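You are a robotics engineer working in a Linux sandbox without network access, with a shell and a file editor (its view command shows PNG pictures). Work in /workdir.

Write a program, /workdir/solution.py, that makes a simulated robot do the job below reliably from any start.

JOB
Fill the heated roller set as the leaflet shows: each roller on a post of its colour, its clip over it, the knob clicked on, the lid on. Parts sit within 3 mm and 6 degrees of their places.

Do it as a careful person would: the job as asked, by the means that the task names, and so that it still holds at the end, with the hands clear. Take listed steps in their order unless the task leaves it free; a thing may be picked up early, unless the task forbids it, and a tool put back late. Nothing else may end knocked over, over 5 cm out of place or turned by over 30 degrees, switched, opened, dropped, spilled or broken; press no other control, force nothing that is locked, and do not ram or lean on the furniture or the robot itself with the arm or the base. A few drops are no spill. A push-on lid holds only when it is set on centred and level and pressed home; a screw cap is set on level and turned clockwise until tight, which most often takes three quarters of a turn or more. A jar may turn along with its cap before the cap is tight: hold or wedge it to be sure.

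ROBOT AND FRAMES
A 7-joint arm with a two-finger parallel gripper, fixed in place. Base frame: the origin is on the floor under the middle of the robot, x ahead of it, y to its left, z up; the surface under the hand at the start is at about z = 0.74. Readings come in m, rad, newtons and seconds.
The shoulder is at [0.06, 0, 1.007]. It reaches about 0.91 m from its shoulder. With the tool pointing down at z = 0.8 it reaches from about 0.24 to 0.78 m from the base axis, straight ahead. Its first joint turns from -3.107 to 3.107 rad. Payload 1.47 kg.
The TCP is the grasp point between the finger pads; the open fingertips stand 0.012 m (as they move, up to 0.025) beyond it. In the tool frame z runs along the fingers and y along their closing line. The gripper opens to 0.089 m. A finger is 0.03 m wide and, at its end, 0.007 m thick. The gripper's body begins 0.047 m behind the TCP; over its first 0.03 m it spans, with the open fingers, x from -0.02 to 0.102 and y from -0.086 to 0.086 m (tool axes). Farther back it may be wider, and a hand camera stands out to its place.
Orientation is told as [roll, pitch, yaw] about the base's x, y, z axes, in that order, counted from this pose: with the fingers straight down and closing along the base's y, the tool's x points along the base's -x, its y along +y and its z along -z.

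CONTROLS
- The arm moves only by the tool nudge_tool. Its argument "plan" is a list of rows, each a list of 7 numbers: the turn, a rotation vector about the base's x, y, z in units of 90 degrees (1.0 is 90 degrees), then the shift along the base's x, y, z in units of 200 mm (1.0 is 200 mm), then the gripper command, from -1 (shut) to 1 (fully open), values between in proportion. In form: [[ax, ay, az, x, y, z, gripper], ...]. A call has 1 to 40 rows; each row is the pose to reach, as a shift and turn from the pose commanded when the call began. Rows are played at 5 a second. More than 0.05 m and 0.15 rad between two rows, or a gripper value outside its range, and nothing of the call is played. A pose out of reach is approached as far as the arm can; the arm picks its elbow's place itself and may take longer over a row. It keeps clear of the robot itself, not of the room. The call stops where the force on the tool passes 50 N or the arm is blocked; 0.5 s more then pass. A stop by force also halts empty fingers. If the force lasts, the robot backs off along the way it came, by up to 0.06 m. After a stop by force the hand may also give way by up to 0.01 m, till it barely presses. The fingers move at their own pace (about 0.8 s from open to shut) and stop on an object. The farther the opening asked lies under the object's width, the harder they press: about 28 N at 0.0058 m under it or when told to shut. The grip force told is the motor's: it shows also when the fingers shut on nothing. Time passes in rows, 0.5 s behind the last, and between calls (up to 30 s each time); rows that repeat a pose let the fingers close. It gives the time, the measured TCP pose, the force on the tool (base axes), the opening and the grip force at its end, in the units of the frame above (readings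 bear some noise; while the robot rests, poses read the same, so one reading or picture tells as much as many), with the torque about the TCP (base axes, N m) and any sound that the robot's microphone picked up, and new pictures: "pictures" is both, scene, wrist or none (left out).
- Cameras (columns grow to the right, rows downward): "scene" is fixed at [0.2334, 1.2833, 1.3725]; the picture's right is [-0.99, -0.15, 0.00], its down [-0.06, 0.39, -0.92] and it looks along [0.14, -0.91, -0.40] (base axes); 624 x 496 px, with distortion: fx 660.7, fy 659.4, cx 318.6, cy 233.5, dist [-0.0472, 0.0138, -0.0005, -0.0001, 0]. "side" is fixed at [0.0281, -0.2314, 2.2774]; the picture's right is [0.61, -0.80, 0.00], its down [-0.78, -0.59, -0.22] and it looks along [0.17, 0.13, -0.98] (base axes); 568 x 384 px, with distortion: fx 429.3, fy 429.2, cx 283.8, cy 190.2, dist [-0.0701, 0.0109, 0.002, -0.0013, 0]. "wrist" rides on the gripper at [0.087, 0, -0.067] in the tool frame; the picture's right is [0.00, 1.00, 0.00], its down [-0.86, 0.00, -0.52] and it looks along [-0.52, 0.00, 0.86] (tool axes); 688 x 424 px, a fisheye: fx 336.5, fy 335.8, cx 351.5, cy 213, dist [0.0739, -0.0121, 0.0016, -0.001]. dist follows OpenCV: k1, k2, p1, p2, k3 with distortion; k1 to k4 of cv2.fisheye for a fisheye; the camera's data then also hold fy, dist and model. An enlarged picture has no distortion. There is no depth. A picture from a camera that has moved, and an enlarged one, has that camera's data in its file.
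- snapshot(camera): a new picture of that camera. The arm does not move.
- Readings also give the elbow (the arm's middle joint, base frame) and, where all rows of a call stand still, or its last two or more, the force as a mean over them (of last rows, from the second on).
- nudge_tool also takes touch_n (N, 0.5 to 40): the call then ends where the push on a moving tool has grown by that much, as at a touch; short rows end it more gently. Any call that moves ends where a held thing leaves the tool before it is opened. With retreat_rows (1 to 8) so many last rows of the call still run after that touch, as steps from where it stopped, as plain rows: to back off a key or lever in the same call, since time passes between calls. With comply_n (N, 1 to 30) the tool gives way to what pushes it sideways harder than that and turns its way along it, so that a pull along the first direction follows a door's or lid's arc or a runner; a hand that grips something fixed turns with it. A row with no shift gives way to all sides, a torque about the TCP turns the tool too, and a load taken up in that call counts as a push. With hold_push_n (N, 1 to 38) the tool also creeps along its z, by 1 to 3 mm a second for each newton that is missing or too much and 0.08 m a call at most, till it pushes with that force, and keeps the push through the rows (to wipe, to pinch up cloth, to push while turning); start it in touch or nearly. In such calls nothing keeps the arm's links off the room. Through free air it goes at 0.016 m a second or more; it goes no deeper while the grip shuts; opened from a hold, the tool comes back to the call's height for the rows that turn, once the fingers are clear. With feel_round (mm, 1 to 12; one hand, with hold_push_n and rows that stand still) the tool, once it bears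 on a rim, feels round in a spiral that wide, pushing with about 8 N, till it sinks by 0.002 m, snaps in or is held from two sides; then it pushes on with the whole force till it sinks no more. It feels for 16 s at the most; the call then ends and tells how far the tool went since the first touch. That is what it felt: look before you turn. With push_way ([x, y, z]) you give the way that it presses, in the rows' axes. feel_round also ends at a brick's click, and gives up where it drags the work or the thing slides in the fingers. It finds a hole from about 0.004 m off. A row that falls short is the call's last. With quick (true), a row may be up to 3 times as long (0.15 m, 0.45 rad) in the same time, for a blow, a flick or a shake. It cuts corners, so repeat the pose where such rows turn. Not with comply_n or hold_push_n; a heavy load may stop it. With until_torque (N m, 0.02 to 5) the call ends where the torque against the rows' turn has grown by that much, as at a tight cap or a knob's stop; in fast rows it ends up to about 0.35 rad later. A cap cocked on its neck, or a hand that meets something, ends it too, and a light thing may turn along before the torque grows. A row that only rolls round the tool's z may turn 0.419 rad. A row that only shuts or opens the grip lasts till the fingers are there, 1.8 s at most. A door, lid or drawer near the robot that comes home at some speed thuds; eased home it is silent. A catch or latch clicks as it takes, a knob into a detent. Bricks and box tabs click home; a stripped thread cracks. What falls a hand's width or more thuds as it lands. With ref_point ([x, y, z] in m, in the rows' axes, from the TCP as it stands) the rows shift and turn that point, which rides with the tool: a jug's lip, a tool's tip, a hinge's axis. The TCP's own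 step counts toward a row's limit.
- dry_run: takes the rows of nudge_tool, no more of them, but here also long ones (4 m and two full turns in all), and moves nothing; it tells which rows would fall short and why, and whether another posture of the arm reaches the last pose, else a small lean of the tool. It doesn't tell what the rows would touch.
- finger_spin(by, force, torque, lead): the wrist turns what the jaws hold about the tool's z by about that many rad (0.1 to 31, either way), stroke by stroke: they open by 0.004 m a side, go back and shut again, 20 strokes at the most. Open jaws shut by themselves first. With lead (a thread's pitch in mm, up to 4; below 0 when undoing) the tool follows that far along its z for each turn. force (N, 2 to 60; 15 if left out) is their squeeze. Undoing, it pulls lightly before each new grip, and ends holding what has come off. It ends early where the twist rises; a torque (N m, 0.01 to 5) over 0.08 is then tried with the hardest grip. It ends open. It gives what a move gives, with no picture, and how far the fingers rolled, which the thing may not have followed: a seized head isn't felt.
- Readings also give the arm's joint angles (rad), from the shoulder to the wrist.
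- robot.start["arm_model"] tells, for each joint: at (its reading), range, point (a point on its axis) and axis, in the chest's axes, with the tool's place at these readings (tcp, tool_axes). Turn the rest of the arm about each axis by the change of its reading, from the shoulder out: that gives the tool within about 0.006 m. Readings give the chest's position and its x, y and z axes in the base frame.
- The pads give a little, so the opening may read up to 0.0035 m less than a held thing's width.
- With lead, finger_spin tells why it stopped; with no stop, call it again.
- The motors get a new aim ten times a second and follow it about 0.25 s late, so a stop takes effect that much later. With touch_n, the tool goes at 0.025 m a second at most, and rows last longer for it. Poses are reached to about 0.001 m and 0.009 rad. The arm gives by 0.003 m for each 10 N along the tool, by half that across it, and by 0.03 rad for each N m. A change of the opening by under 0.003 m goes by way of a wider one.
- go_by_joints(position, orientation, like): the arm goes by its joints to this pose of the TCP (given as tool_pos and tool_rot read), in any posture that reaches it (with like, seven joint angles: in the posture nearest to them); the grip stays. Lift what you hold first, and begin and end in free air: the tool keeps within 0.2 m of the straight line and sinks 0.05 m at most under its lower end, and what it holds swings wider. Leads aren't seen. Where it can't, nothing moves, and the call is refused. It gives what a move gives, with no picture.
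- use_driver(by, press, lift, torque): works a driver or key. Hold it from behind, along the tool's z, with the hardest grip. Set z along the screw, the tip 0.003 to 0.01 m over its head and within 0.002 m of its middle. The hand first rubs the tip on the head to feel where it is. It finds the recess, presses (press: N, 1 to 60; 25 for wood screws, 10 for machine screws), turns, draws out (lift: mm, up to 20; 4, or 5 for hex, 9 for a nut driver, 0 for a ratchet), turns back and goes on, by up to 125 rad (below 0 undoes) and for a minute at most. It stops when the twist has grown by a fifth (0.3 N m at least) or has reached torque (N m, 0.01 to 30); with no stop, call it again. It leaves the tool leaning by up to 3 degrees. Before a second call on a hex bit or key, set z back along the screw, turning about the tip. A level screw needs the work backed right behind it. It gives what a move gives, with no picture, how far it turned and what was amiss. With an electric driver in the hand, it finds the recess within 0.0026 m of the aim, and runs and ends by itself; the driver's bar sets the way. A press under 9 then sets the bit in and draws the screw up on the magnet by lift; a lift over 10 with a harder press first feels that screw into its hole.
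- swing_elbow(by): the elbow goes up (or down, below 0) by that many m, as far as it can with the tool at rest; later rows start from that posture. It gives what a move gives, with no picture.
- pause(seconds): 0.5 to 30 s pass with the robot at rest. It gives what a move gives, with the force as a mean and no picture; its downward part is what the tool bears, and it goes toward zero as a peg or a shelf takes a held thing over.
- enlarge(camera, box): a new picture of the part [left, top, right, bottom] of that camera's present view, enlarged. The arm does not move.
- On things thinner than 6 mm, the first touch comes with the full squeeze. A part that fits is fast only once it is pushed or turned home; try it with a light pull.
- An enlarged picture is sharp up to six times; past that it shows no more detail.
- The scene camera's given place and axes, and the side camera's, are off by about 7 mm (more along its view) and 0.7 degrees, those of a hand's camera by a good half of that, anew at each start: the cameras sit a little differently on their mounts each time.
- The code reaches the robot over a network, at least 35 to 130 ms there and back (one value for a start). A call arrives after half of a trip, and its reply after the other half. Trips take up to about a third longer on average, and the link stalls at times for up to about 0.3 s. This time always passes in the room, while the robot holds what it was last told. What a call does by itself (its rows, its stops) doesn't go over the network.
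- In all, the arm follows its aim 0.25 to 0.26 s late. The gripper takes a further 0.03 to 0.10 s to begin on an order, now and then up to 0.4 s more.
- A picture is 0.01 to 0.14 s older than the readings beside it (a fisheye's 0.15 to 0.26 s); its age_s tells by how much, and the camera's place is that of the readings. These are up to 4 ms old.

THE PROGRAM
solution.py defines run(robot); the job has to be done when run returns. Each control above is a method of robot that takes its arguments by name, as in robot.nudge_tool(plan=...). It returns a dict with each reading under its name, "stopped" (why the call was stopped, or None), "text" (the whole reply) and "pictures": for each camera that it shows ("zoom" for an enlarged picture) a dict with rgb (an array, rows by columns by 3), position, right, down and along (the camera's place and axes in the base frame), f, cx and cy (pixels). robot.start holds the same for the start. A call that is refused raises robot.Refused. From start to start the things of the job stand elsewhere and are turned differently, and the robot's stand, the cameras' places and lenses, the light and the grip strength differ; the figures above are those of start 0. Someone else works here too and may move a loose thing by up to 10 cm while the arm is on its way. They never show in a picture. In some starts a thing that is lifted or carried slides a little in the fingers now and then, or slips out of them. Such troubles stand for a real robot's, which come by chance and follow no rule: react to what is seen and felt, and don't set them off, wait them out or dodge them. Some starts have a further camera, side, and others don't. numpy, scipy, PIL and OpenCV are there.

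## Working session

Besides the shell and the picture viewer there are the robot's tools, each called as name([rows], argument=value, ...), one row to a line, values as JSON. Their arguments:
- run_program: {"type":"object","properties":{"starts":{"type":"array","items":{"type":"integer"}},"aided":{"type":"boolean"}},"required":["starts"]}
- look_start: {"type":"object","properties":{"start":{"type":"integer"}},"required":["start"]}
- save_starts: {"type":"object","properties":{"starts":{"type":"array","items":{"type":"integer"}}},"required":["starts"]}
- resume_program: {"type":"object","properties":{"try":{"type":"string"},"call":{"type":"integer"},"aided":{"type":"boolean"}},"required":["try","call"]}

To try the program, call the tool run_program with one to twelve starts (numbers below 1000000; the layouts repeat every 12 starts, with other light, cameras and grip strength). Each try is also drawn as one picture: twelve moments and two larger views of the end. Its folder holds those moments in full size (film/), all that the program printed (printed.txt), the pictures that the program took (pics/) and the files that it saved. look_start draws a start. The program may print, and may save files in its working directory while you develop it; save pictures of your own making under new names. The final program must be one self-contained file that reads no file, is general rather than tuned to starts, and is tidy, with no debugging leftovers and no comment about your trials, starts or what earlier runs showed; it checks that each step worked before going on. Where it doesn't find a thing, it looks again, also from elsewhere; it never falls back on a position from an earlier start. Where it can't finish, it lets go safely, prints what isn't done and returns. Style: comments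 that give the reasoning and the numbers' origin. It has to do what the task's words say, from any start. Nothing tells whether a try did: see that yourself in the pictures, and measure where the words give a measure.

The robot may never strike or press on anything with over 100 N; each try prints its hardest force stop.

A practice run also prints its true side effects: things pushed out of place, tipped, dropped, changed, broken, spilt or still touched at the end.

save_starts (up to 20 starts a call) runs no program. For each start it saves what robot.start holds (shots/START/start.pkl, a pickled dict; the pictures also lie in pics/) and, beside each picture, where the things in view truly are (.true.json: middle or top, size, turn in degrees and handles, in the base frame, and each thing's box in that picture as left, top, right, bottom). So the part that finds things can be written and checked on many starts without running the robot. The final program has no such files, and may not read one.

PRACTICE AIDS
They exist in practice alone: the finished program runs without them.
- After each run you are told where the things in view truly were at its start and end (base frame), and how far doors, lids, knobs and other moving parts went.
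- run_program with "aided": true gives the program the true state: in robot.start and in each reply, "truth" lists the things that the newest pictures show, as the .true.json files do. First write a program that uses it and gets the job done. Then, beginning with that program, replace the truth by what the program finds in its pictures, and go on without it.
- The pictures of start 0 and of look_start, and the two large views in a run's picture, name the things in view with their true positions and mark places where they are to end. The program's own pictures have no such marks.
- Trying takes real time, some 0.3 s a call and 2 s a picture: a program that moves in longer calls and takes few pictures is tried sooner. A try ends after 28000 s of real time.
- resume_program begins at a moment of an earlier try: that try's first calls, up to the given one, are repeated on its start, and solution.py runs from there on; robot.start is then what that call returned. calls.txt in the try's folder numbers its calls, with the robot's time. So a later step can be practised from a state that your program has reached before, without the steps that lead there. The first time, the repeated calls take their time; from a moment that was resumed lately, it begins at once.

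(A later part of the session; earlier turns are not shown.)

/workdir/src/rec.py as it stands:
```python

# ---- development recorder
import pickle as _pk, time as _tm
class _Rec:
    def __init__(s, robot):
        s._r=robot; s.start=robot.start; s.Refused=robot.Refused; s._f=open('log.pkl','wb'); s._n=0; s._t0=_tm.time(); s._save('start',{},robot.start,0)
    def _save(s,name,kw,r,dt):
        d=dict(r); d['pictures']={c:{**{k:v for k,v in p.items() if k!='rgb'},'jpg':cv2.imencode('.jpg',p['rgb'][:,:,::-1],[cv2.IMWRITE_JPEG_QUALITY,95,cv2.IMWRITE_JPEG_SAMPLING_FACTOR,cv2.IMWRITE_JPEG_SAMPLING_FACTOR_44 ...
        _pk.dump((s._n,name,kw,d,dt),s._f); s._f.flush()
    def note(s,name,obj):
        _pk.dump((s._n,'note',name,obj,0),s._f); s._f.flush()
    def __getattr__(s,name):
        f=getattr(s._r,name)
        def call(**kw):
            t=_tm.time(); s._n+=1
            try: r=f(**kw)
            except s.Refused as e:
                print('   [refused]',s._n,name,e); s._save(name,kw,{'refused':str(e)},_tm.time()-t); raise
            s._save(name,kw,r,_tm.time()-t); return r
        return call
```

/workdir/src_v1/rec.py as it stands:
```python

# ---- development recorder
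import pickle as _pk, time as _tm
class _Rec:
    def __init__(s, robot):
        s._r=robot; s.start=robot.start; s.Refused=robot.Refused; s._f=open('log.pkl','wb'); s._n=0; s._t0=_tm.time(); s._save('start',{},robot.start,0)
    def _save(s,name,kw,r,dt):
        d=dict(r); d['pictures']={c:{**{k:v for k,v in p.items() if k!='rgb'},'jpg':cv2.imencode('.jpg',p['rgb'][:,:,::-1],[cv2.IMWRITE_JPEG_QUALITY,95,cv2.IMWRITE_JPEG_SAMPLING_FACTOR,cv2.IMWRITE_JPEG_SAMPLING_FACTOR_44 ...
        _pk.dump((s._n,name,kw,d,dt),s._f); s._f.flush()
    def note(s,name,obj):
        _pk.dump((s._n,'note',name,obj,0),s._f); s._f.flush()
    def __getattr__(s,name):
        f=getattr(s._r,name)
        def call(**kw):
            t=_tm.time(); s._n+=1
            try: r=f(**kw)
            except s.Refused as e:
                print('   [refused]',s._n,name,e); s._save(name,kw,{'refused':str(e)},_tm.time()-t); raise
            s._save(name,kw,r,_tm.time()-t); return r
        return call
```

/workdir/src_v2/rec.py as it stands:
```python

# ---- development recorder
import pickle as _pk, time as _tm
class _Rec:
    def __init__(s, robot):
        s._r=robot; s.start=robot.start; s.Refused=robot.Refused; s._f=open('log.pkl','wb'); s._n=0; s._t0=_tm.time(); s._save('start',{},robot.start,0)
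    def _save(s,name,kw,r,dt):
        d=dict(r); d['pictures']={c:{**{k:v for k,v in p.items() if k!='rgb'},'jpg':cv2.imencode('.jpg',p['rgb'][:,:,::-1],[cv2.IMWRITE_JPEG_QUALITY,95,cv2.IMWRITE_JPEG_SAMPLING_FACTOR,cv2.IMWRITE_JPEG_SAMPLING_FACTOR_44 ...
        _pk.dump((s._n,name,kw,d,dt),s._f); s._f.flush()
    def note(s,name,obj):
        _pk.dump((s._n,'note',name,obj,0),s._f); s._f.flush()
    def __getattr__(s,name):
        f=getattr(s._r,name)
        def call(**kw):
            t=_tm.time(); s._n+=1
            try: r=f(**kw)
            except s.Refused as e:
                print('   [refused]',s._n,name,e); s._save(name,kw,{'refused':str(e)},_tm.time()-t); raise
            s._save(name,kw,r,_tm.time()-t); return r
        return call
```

View /workdir/runs/034_start54/film.png

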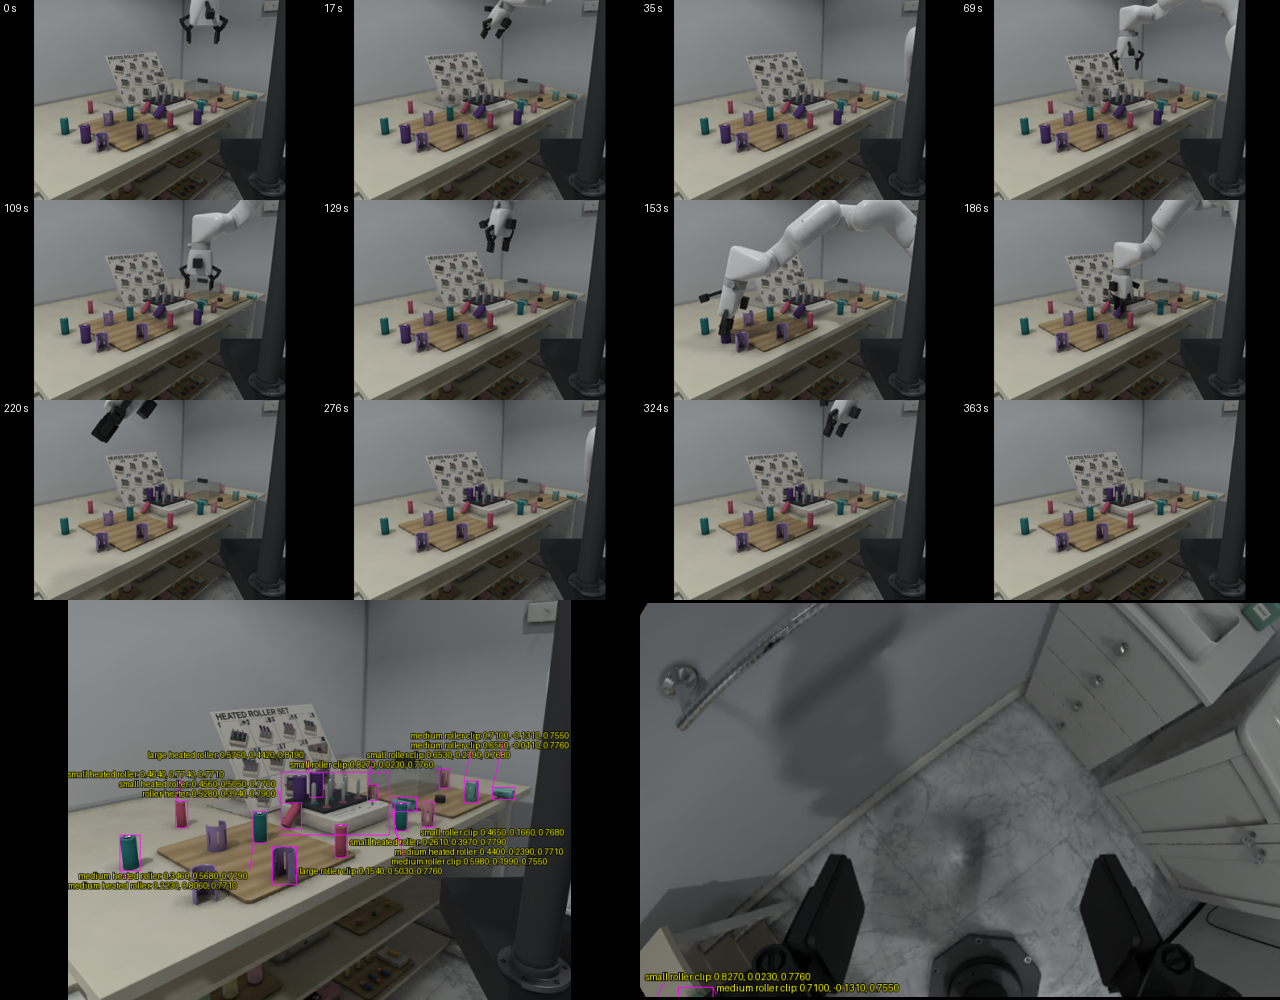

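```bash
cd /workdir && cat build.sh && ./build.sh final && wc solution.py && sed -n 1,470p solution.py
```

```text
#!/bin/bash
cd /workdir
if [ "$1" = final ]; then cat src/[a-k]_*.py | grep -v '#D$' > solution.py; else cat src/[a-k]_*.py src/rec.py $1 > solution.py; fi
python -c "import solution"
  2083  12872 105921 solution.py
"""Fills the heated roller set in the leaflet's order: the purple rollers and their clips, the teal
ones, the pink ones, the knob, the lid. The clips' gaps face the heater's panel.

Only the hand's camera is used, since it alone gets close enough to measure to a millimetre. It surveys
the table and is calibrated on the heater; things are found by fitting their known shapes to its
pictures. Each part is then looked at from close by, gripped, looked at again in the fingers, lowered
onto its seat by touch, and checked there. A part that slips out or isn't in its place is sought again.

Lengths are in metres and angles in radians, in the robot's base frame, unless said otherwise.
"""

import collections
import functools
import itertools

import cv2
import numpy as np
from scipy import ndimage
from scipy.spatial import cKDTree
from scipy.spatial.transform import Rotation

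UP = np.array([0.0, 0.0, 1.0])
TOOL_ZERO = np.diag([-1.0, 1.0, -1.0])  # the tool's axes where tool_rot reads zero


# ---------------------------------------------------------------- geometry

def unit(v):
    v = np.asarray(v, float)
    return v / np.maximum(np.linalg.norm(v, axis=-1, keepdims=True), 1e-12)


def turn(rotvec):
    return cv2.Rodrigues(np.asarray(rotvec, float))[0]


def rotvec_of(matrix):
    return Rotation.from_matrix(matrix).as_rotvec()


def heading(angle):
    return np.stack([np.cos(angle), np.sin(angle), np.zeros_like(angle, float)], -1)


def angle_between(a, b):
    return float(np.arccos(np.clip(unit(a) @ unit(b), -1, 1)))


def wrap(angle):
    return (angle + np.pi) % (2 * np.pi) - np.pi


def axes_from(z, y):
    """A rotation matrix with this z axis and a y axis as near to y as can be."""
    z = unit(z)
    x = np.cross(y, z)
    if np.linalg.norm(x) < 1e-6:
        x = np.cross(np.roll(z, 1) + [0.3, 0.1, 0.2], z)
    x = unit(x)
    return np.column_stack([x, np.cross(z, x), z])


def lattice(low, high, step):
    return np.stack(np.meshgrid(*[np.arange(a, b + 1e-6, step) for a, b in zip(low, high)], indexing="ij"), -1)


def yaw_of(pose):
    return float(np.arctan2(pose.R[1, 0], pose.R[0, 0]))


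class Pose:
    """A rigid placement: axes R (as columns) and origin p."""

    def __init__(self, R=np.eye(3), p=(0, 0, 0)):
        self.R, self.p = np.array(R, float), np.array(p, float)

    def __matmul__(self, other):
        return Pose(self.R @ other.R, self.R @ other.p + self.p)

    def inverse(self):
        return Pose(self.R.T, -self.R.T @ self.p)

    def out(self, points):
        return np.asarray(points, float) @ self.R.T + self.p

    def into(self, points):
        return (np.asarray(points, float) - self.p) @ self.R

    def shifted(self, by):
        return Pose(self.R, self.p + by)

    def nudged(self, step):
        """Shifted by step[:3] and turned by step[3:], both in its own axes."""
        return self @ Pose(turn(step[3:]), step[:3])


def near(a, b, distance, angle):
    return np.linalg.norm(a.p - b.p) < distance and np.linalg.norm(rotvec_of(a.R @ b.R.T)) < angle


def tool_axes(yaw, lean=0.0):
    """Fingers down, turned by yaw; a positive lean brings the camera's view toward the vertical."""
    return Rotation.from_euler("xyz", [0, lean, yaw]).as_matrix() @ TOOL_ZERO


# ---------------------------------------------------------------- kinematics

class Kinematics:
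    """The arm's joint model, used to tell beforehand what it can reach and in which posture."""

    def __init__(self, start):
        model = start["arm_model"]
        self.chest = Pose(np.array(start["chest axes"]).T, start["chest position"])
        self.at = np.array(model["at"])
        self.low, self.high = np.array(model["range"]).T
        self.low[3] = 0.55  # the elbow is straight at 0.4, where the arm can't be steered well
        self.points, self.axes = np.array(model["point"]), unit(model["axis"])
        self.tool = Pose(np.array(model["tool_axes"]).T, model["tcp"])
        self.shoulder = self.chest.out(self.points[0])

    def forward(self, joints):
        """The tool's pose, and a point on each joint's axis with that axis."""
        R, p = self.chest.R, self.chest.p
        points, axes = np.empty((7, 3)), np.empty((7, 3))
        for i in range(7):
            points[i], axes[i] = R @ self.points[i] + p, R @ self.axes[i]
            R = R @ turn(self.axes[i] * (joints[i] - self.at[i]))
            p = points[i] - R @ self.points[i]
        return Pose(R, p) @ self.tool, points, axes

    def bearing(self, point):
        return np.arctan2(point[1] - self.shoulder[1], point[0] - self.shoulder[0])

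    def solve(self, pose, seed=None, margin=0.15):
        """Joint angles for a tool pose with the elbow straight up (third joint at zero), or None.
        They keep off the joints' stops, since the arm picks a slightly different posture itself."""
        if np.linalg.norm(pose.out([0, 0, -0.247]) - self.shoulder) > 0.72:  # the links' sum, to the wrist
            return None
        if seed is None:
            bearing = self.bearing(pose.p - 0.2 * pose.R[:, 2])
            yaw = np.arctan2(pose.R[0, 1], -pose.R[1, 1])
            seed = [bearing, 0.1, 0, 1.6, 0, 1.4, wrap(bearing - yaw)]
        joints, free = np.array(seed, float), [0, 1, 3, 4, 5, 6]
        for _ in range(30):
            tool, points, axes = self.forward(joints)
            error = np.r_[pose.p - tool.p, 0.3 * rotvec_of(pose.R @ tool.R.T)]
            if np.linalg.norm(error) < 3e-4:
                joints[6] = wrap(joints[6])
                return joints if np.all((joints > self.low + margin) & (joints < self.high - margin)) else None
            J = np.vstack([np.cross(axes, tool.p - points).T, 0.3 * axes.T])[:, free]
            step = J.T @ np.linalg.solve(J @ J.T + 1e-4 * np.eye(6), error)
            joints[free] += step * min(1.0, 0.5 / np.abs(step).max())
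        return None


# ---------------------------------------------------------------- shapes

class Edges:
    """A shape's edges. Each run is points along one, the normals of its two faces, and its bevel."""

    def __init__(self, runs):
        self.points, self.face_a, self.face_b = (
            np.concatenate([np.broadcast_to(run[i], run[0].shape) for run in runs]) for i in range(3))
        self.bevel = np.concatenate([np.full(len(run[0]), run[3]) for run in runs])

    def outline(self, eye):
        """Those points where one face is seen and the other is not, with the outward normal of the
        line of sight there and the edge's direction. A bevelled edge lies a little farther in."""
        sight = self.points - eye
        a, b = (self.face_a * sight).sum(1), (self.face_b * sight).sum(1)
        normal = unit(np.abs(b)[:, None] * self.face_a + np.abs(a)[:, None] * self.face_b)
        inset = self.bevel * np.minimum(np.abs(a), np.abs(b)) / np.hypot(a, b)
        keep = a * b < 0
        return (self.points - inset[:, None] * normal)[keep], normal[keep], np.cross(self.face_a, self.face_b)[keep]


class Shape:
    """A solid centred on its origin. It tells which lines of sight meet it, its outline as seen from
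    a point, and how far points are from it; `cloud` holds points on its surface."""

    def fine_outline(self, eye):
        """The outline with the small features that only an enlarged picture shows."""
        return self.outline(eye)


def joined(*outlines):
    return tuple(np.concatenate([np.broadcast_to(o[i], o[0].shape) for o in outlines]) for i in range(3))


class Cylinder(Shape):
    """Its axis is z. Its side is left out for the angle `gap` to either side of -y."""

    def __init__(self, radius, length, bevel=0.0, gap=0.0):
        self.radius, self.length, self.gap = radius, length, gap
        self.half = np.array([radius, radius, length / 2])
        self.arc = heading(np.linspace(gap, 2 * np.pi - gap, 49)[:-1] + (np.pi - gap) / 48 - np.pi / 2)
        self.levels = np.linspace(-0.46, 0.46, max(int(length / 0.0025), 2))[:, None] * length * UP
        self.rims = [(self.arc * radius + end * length / 2, self.arc, end, bevel) for end in (UP, -UP)]
        self.edges = Edges(self.rims)
        ring = heading(np.linspace(gap, 2 * np.pi - gap, 21) - np.pi / 2) * radius
        heights = np.linspace(-0.5, 0.5, int(length / 0.007) + 2)[:, None, None] * length * UP
        self.cloud = (ring + heights).reshape(-1, 3)

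    def crossings(self, eye, rays, *radii):
        """For each radius, where along the rays they enter and leave a cylinder that wide."""
        ex, ey, ez = eye[..., 0], eye[..., 1], eye[..., 2]
        dx, dy, dz = rays[..., 0], rays[..., 1], rays[..., 2] + 1e-9
        flat = dx * dx + dy * dy + 1e-10
        nearest, miss = -(ex * dx + ey * dy) / flat, (ex * dy - ey * dx) ** 2 / flat
        middle, span = -ez / dz, self.length / 2 / np.abs(dz)
        for radius in radii:
            chord = np.sqrt(np.maximum(radius ** 2 - miss, 0) / flat)
            yield [np.clip(t, middle - span, middle + span) for t in (nearest - chord, nearest + chord)]

    def hits(self, eye, rays):
        (enter, leave), = self.crossings(eye, rays, self.radius)
        return enter < leave

    def outline(self, eye):
        pieces = [self.edges.outline(eye)]
        away = np.hypot(eye[0], eye[1])
        for side in (1, -1) if away > self.radius else ():
            out = heading(np.arctan2(eye[1], eye[0]) + side * np.arccos(self.radius / away))
            pieces.append((out * self.side_radius(self.levels[:, 2:]) + self.levels, out, UP))
        return joined(*pieces)

    def side_radius(self, z):
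        return self.radius

    def distance(self, points):
        return box_distance(np.stack([np.hypot(points[..., 0], points[..., 1]), points[..., 2]], -1), self.half[1:])


class Spool(Cylinder):
    """A roller. Between its two 4 mm rims the ribbed body is 0.8 mm slimmer all round; the mouth of
    its steel bore is 1 mm wider than half the roller."""

    def side_radius(self, z):
        return self.radius - 0.0008 * (np.abs(z) < self.length / 2 - 0.004)

    def fine_outline(self, eye):
        mouth = self.arc * (self.radius / 2 + 0.0005) + np.sign(eye[2]) * self.half * UP
        facing = abs(eye[2]) - self.half[2] > 0.25 * np.linalg.norm(eye)
        return joined(self.outline(eye), *[(mouth, -self.arc, np.cross(UP, self.arc))] * bool(facing))


class Shell(Cylinder):
    """A clip: a 2 mm wall, open over 100 degrees toward -y, with four slots of 3 by 33.6 mm."""

    SLOTS = heading(np.radians([15, 65, 115, 165]))
    SLOT_HALF = (0.0015, 0.0168)

    def __init__(self, inner, length):
        super().__init__(inner + 0.002, length, gap=np.radians(50))
        self.inner = inner
        walls = ((self.radius, 1), (inner, -1))
        runs = self.rims + [(self.arc * inner + end * length / 2, -self.arc, end, 0.001) for end in (UP, -UP)]
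        for side, (radius, face) in itertools.product((1, -1), walls):
            out = heading(side * self.gap - np.pi / 2)
            runs.append((out * radius + self.levels, face * out, side * np.cross(out, UP), 0.0))
        self.edges = Edges(runs)
        runs, (wide, long) = [], self.SLOT_HALF
        for out, side, (radius, face) in itertools.product(self.SLOTS, (1, -1), walls):
            aside = side * np.cross(UP, out)
            runs += [(out * radius + wide * aside + 0.58 * self.levels[::3], face * out, -aside, 0.0),
                     (out * radius + side * long * UP + np.outer([-0.4, 0, 0.4], wide * aside), face * out, -side * UP, 0.0)]
        self.slot_edges = Edges(runs)

    def in_gap(self, x, y):
        return np.abs(x) <= -y * float(np.tan(self.gap))

    def hits(self, eye, rays):
        """The slots count as solid here."""
        def solid(t):
            return ~self.in_gap(eye[..., 0] + t * rays[..., 0], eye[..., 1] + t * rays[..., 1])

        (enter, leave), (near_end, far_start) = self.crossings(eye, rays, self.radius, self.inner)
        return (((enter < near_end) & (solid(enter) | solid(near_end)))
                | ((far_start < leave) & (solid(far_start) | solid(leave))))

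    def outline(self, eye):
        points, normal, along = super().outline(eye)
        keep = ~self.hits(eye, points + 0.001 * normal - eye)
        return points[keep], normal[keep], along[keep]

    def fine_outline(self, eye):
        points, normal, along = self.slot_edges.outline(eye)
        through = points + 0.001 * normal
        path = through + np.arange(-0.06, 0.06, 0.0005)[:, None, None] * unit(through - eye)
        x, y, z = np.moveaxis(path, 2, 0)
        radius = np.hypot(x, y)
        in_slot = (radius ** 2 - (path @ self.SLOTS.T).max(2) ** 2 < self.SLOT_HALF[0] ** 2) & (np.abs(z) < self.SLOT_HALF[1])
        in_wall = (radius > self.inner) & (radius < self.radius) & (np.abs(z) < self.half[2])
        keep = ~(in_wall & ~in_slot & ~self.in_gap(x, y)).any(0)
        return joined(self.outline(eye), (points[keep], normal[keep], along[keep]))


class Block(Shape):
    """A box with rounded upright corners."""

    def __init__(self, size, corner=0.0, bevel=0.0, spacing=0.005):
        self.half = half = np.array(size) / 2
        self.length = size[2]
        axes, edges, faces = np.eye(3), [], []
        for i in range(3):
            j, k = (i + 1) % 3, (i + 2) % 3
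            extent = half[i] - (bevel if i == 2 else corner)
            line = np.linspace(-extent, extent, int(extent / 0.0015) + 2)[:, None] * axes[i]
            for a in (axes[j], -axes[j]):
                for b in (axes[k], -axes[k]):
                    edges.append((line + (a + b) * half, a, b, 0.586 * corner if i == 2 else bevel))
            ticks = [np.linspace(-h, h, 2 if n == i else int(2 * h / spacing) + 2) for n, h in enumerate(half)]
            faces.append(np.stack(np.meshgrid(*ticks), -1).reshape(-1, 3))
        self.edges, self.cloud = Edges(edges), np.concatenate(faces)
        core = np.clip(self.cloud[:, :2], corner - half[:2], half[:2] - corner)
        beyond = self.cloud[:, :2] - core
        self.cloud[:, :2] = core + unit(beyond) * np.minimum(np.linalg.norm(beyond, axis=1), corner)[:, None]

    def hits(self, eye, rays):
        rays = rays + 1e-9
        middle, span = -eye / rays, self.half.astype(rays.dtype) / np.abs(rays)
        return (middle - span).max(-1) < (middle + span).min(-1)

    def outline(self, eye):
        return self.edges.outline(eye)

    def distance(self, points):
        return box_distance(points, self.half)


class Hood(Block):
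    """A clear box, open below. Through its top shows the lower edge of the walls that face away."""

    def __init__(self, size, wall):
        super().__init__(size, corner=2 * wall, bevel=wall / 2)
        inside = Block(np.array(size) - [2 * wall, 2 * wall, 0], corner=4 * wall).edges
        low = (inside.face_a + inside.face_b)[:, 2] < 0
        self.rim, self.outward = inside.points[low], (inside.face_a + inside.face_b + UP)[low]

    def outline(self, eye):
        away = ((self.rim - eye) * self.outward).sum(1) > 0.02
        rim = self.rim[away], -self.outward[away], np.cross(UP, self.outward[away])
        return joined(super().outline(eye), rim)


def box_distance(points, half):
    d = np.abs(points) - half
    return np.linalg.norm(np.maximum(d, 0), axis=-1) + np.minimum(d.max(-1), 0)


END_OVER_END = np.diag([-1.0, 1.0, -1.0])  # leaves a clip's gap where it is


class Thing:
    """A shape of some colour at some place."""

    def __init__(self, kind, colour, shape, pose):
        self.kind, self.colour, self.shape, self.pose = kind, colour, shape, pose
        self.match = 0.0
        self.relief = None

    def __str__(self):
        return self.kind if self.colour == "dark" else f"{self.colour} {self.kind}"

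    def at(self, pose):
        return Thing(self.kind, self.colour, self.shape, pose)

    def found_at(self, pose):
        """The same, but a round thing keeps its spin, which no picture can tell."""
        return self.at(Pose(axes_from(pose.R[:, 2], self.pose.R[:, 1]), pose.p) if self.kind in ("roller", "knob") else pose)

    def end_over_end(self):
        return self.at(self.pose @ Pose(END_OVER_END))

    def hits(self, eye, rays):
        return self.shape.hits(self.pose.into(eye), rays @ self.pose.R)

    def distance(self, points):
        return self.shape.distance(self.pose.into(points))

    def cloud(self):
        return self.pose.out(self.shape.cloud)

    def whole(self):
        """The lid is known by its handle; its clear box hangs under that."""
        return [self, LID_BOX.at(self.pose @ LID_BOX.pose)] if self.kind == "lid" else [self]

    def overlaps(self, others):
        """Whether it reaches farther into one of these than an error of its place would explain."""
        return any(other.distance(self.cloud()).min() < -0.008 for other in others)

    def like(self, other):
        return self.shape is other.shape

    def tilt(self):
        return angle_between(self.pose.R[:, 2], UP)


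# The set's measures (m), taken from calibrated close-ups and from the gripper's opening on the parts.
TABLE = 0.74
BOARD = 0.008  # the thickness of the boards that some parts stand on
COLOURS = ("purple", "teal", "pink")  # large, medium, small: the leaflet's order
ROLLER_RADIUS = dict(purple=0.018, teal=0.015, pink=0.012)
SHAPES = {("knob", "dark"): Cylinder(0.015, 0.018, bevel=0.0006),
          ("lid", "dark"): Block((0.07, 0.015, 0.025), corner=0.005, bevel=0.0006)}  # known by its handle
for _colour, _radius in ROLLER_RADIUS.items():
    SHAPES["roller", _colour] = Spool(_radius, 0.062, bevel=0.0008)
    SHAPES["clip", _colour] = Shell(_radius + 0.0008, 0.056)
LID_BOX = Thing("lid box", "clear", Hood((0.184, 0.150, 0.078), 0.002), Pose(p=(0, 0, -0.052)))
LEAFLET = Block((0.44, 0.315, 0.01), spacing=0.02)  # an A3 card, and 0.01 to each side for doubt

# The heater's frame: origin at the foot of the middle post, x along the rows, y away from the panel.
DECK_HEIGHT = 0.048
ROW_Y = dict(purple=0.051, teal=0.0, pink=-0.045)
COLUMN_X = (-0.06, 0.0, 0.06)
POST_RADIUS = dict(purple=0.008, teal=0.006, pink=0.0045)
POST_LENGTH = 0.054
PANEL_Z = -0.008
SHAFT = Thing("shaft", "steel", Cylinder(0.003, 0.01), Pose(p=(0.055, -0.097, PANEL_Z + 0.005)))
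DECK = Thing("deck", "slate", Block((0.177, 0.143, -PANEL_Z), 0.004, 0.0006), Pose(p=(0, 0.0062, PANEL_Z / 2)))
BODY = Thing("body", "white", Block((0.204, 0.214, 0.04), 0.018), Pose(p=(0, -0.017, PANEL_Z - 0.02)))
POSTS, DISCS, SEATS = [], [], []  # SEATS: each part as it is to sit, in the leaflet's order
for _colour in COLOURS:
    for _kind in ("roller", "clip"):
        _shape = SHAPES[_kind, _colour]
        SEATS += [Thing(_kind, _colour, _shape, Pose(p=(x, ROW_Y[_colour], _shape.half[2]))) for x in COLUMN_X]
    for _x in COLUMN_X:
        POSTS.append(Thing("post", "steel", Cylinder(POST_RADIUS[_colour], POST_LENGTH),
                           Pose(p=(_x, ROW_Y[_colour], POST_LENGTH / 2))))
        DISCS.append(Thing("disc", _colour, Cylinder(ROLLER_RADIUS[_colour] - 0.002, 0.0002),
                           Pose(p=(_x, ROW_Y[_colour], 0.0002))))
SEATS.append(Thing("knob", "dark", SHAPES["knob", "dark"],
                   Pose(p=(*SHAFT.pose.p[:2], PANEL_Z + SHAPES["knob", "dark"].half[2]))))
SEATS.append(Thing("lid", "dark", SHAPES["lid", "dark"],
                   Pose(p=(*DECK.pose.p[:2], PANEL_Z + LID_BOX.shape.half[2] - LID_BOX.pose.p[2]))))


OPEN = 0.089
FINGER_BOXES = 10  # so many of the hand's boxes, the first ones, are its fingers


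def hand_boxes(opening):
    """Centres and half sizes of boxes round the hand (tool frame), read off side views of it. The
    fingers swing on links, so they stand farther out the more they are shut."""
    tip, y = fingertip(opening), opening / 2
    elbow_y = np.interp(opening, [0.011, 0.049, 0.089], [0.058, 0.074, 0.087])
    elbow_z = np.interp(opening, [0.011, 0.049, 0.089], [-0.040, -0.046, -0.060])
    middle_y = (y + 0.017 + elbow_y) / 2
    sided = [(-0.016, 0.016, y, y + 0.007, tip - 0.040, tip),  # pad
             (-0.008, 0.008, y, y + 0.014, tip - 0.040, tip - 0.007),  # its backing
             (-0.015, 0.015, y, y + 0.018, tip - 0.075, tip - 0.039),  # knuckle
             (-0.008, 0.008, y, middle_y, -0.09, tip - 0.048),  # links
             (-0.008, 0.008, y, elbow_y, -0.09, elbow_z + 0.006)]
    spans = sided + [(a, b, -d, -c, e, f) for a, b, c, d, e, f in sided]
    spans += [(-0.028, 0.028, -0.053, 0.053, -0.085, -0.047),  # body
              (-0.038, 0.038, -0.053, 0.053, -0.150, -0.085),
              (-0.057, -0.03, -0.015, 0.015, -0.123, -0.080),  # box on its back
              (0.075, 0.113, -0.016, 0.016, -0.102, -0.064),  # camera
              (0.03, 0.085, -0.008, 0.008, -0.135, -0.090),  # its stalk
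              (-0.046, 0.046, -0.055, 0.055, -0.290, -0.150)]  # wrist
    spans = np.array(spans).reshape(-1, 3, 2)
    return spans.mean(2), np.diff(spans, axis=2)[..., 0] / 2


def fingertip(opening):
    return float(np.interp(opening, [0.0, 0.025, 0.037, 0.049, 0.07, 0.089],
                           [0.0235, 0.025, 0.0246, 0.0235, 0.019, 0.012]))


CORNERS = np.array([[x, y, z] for x in (-1, 1) for y in (-1, 1) for z in (-1, 1)], float)
```

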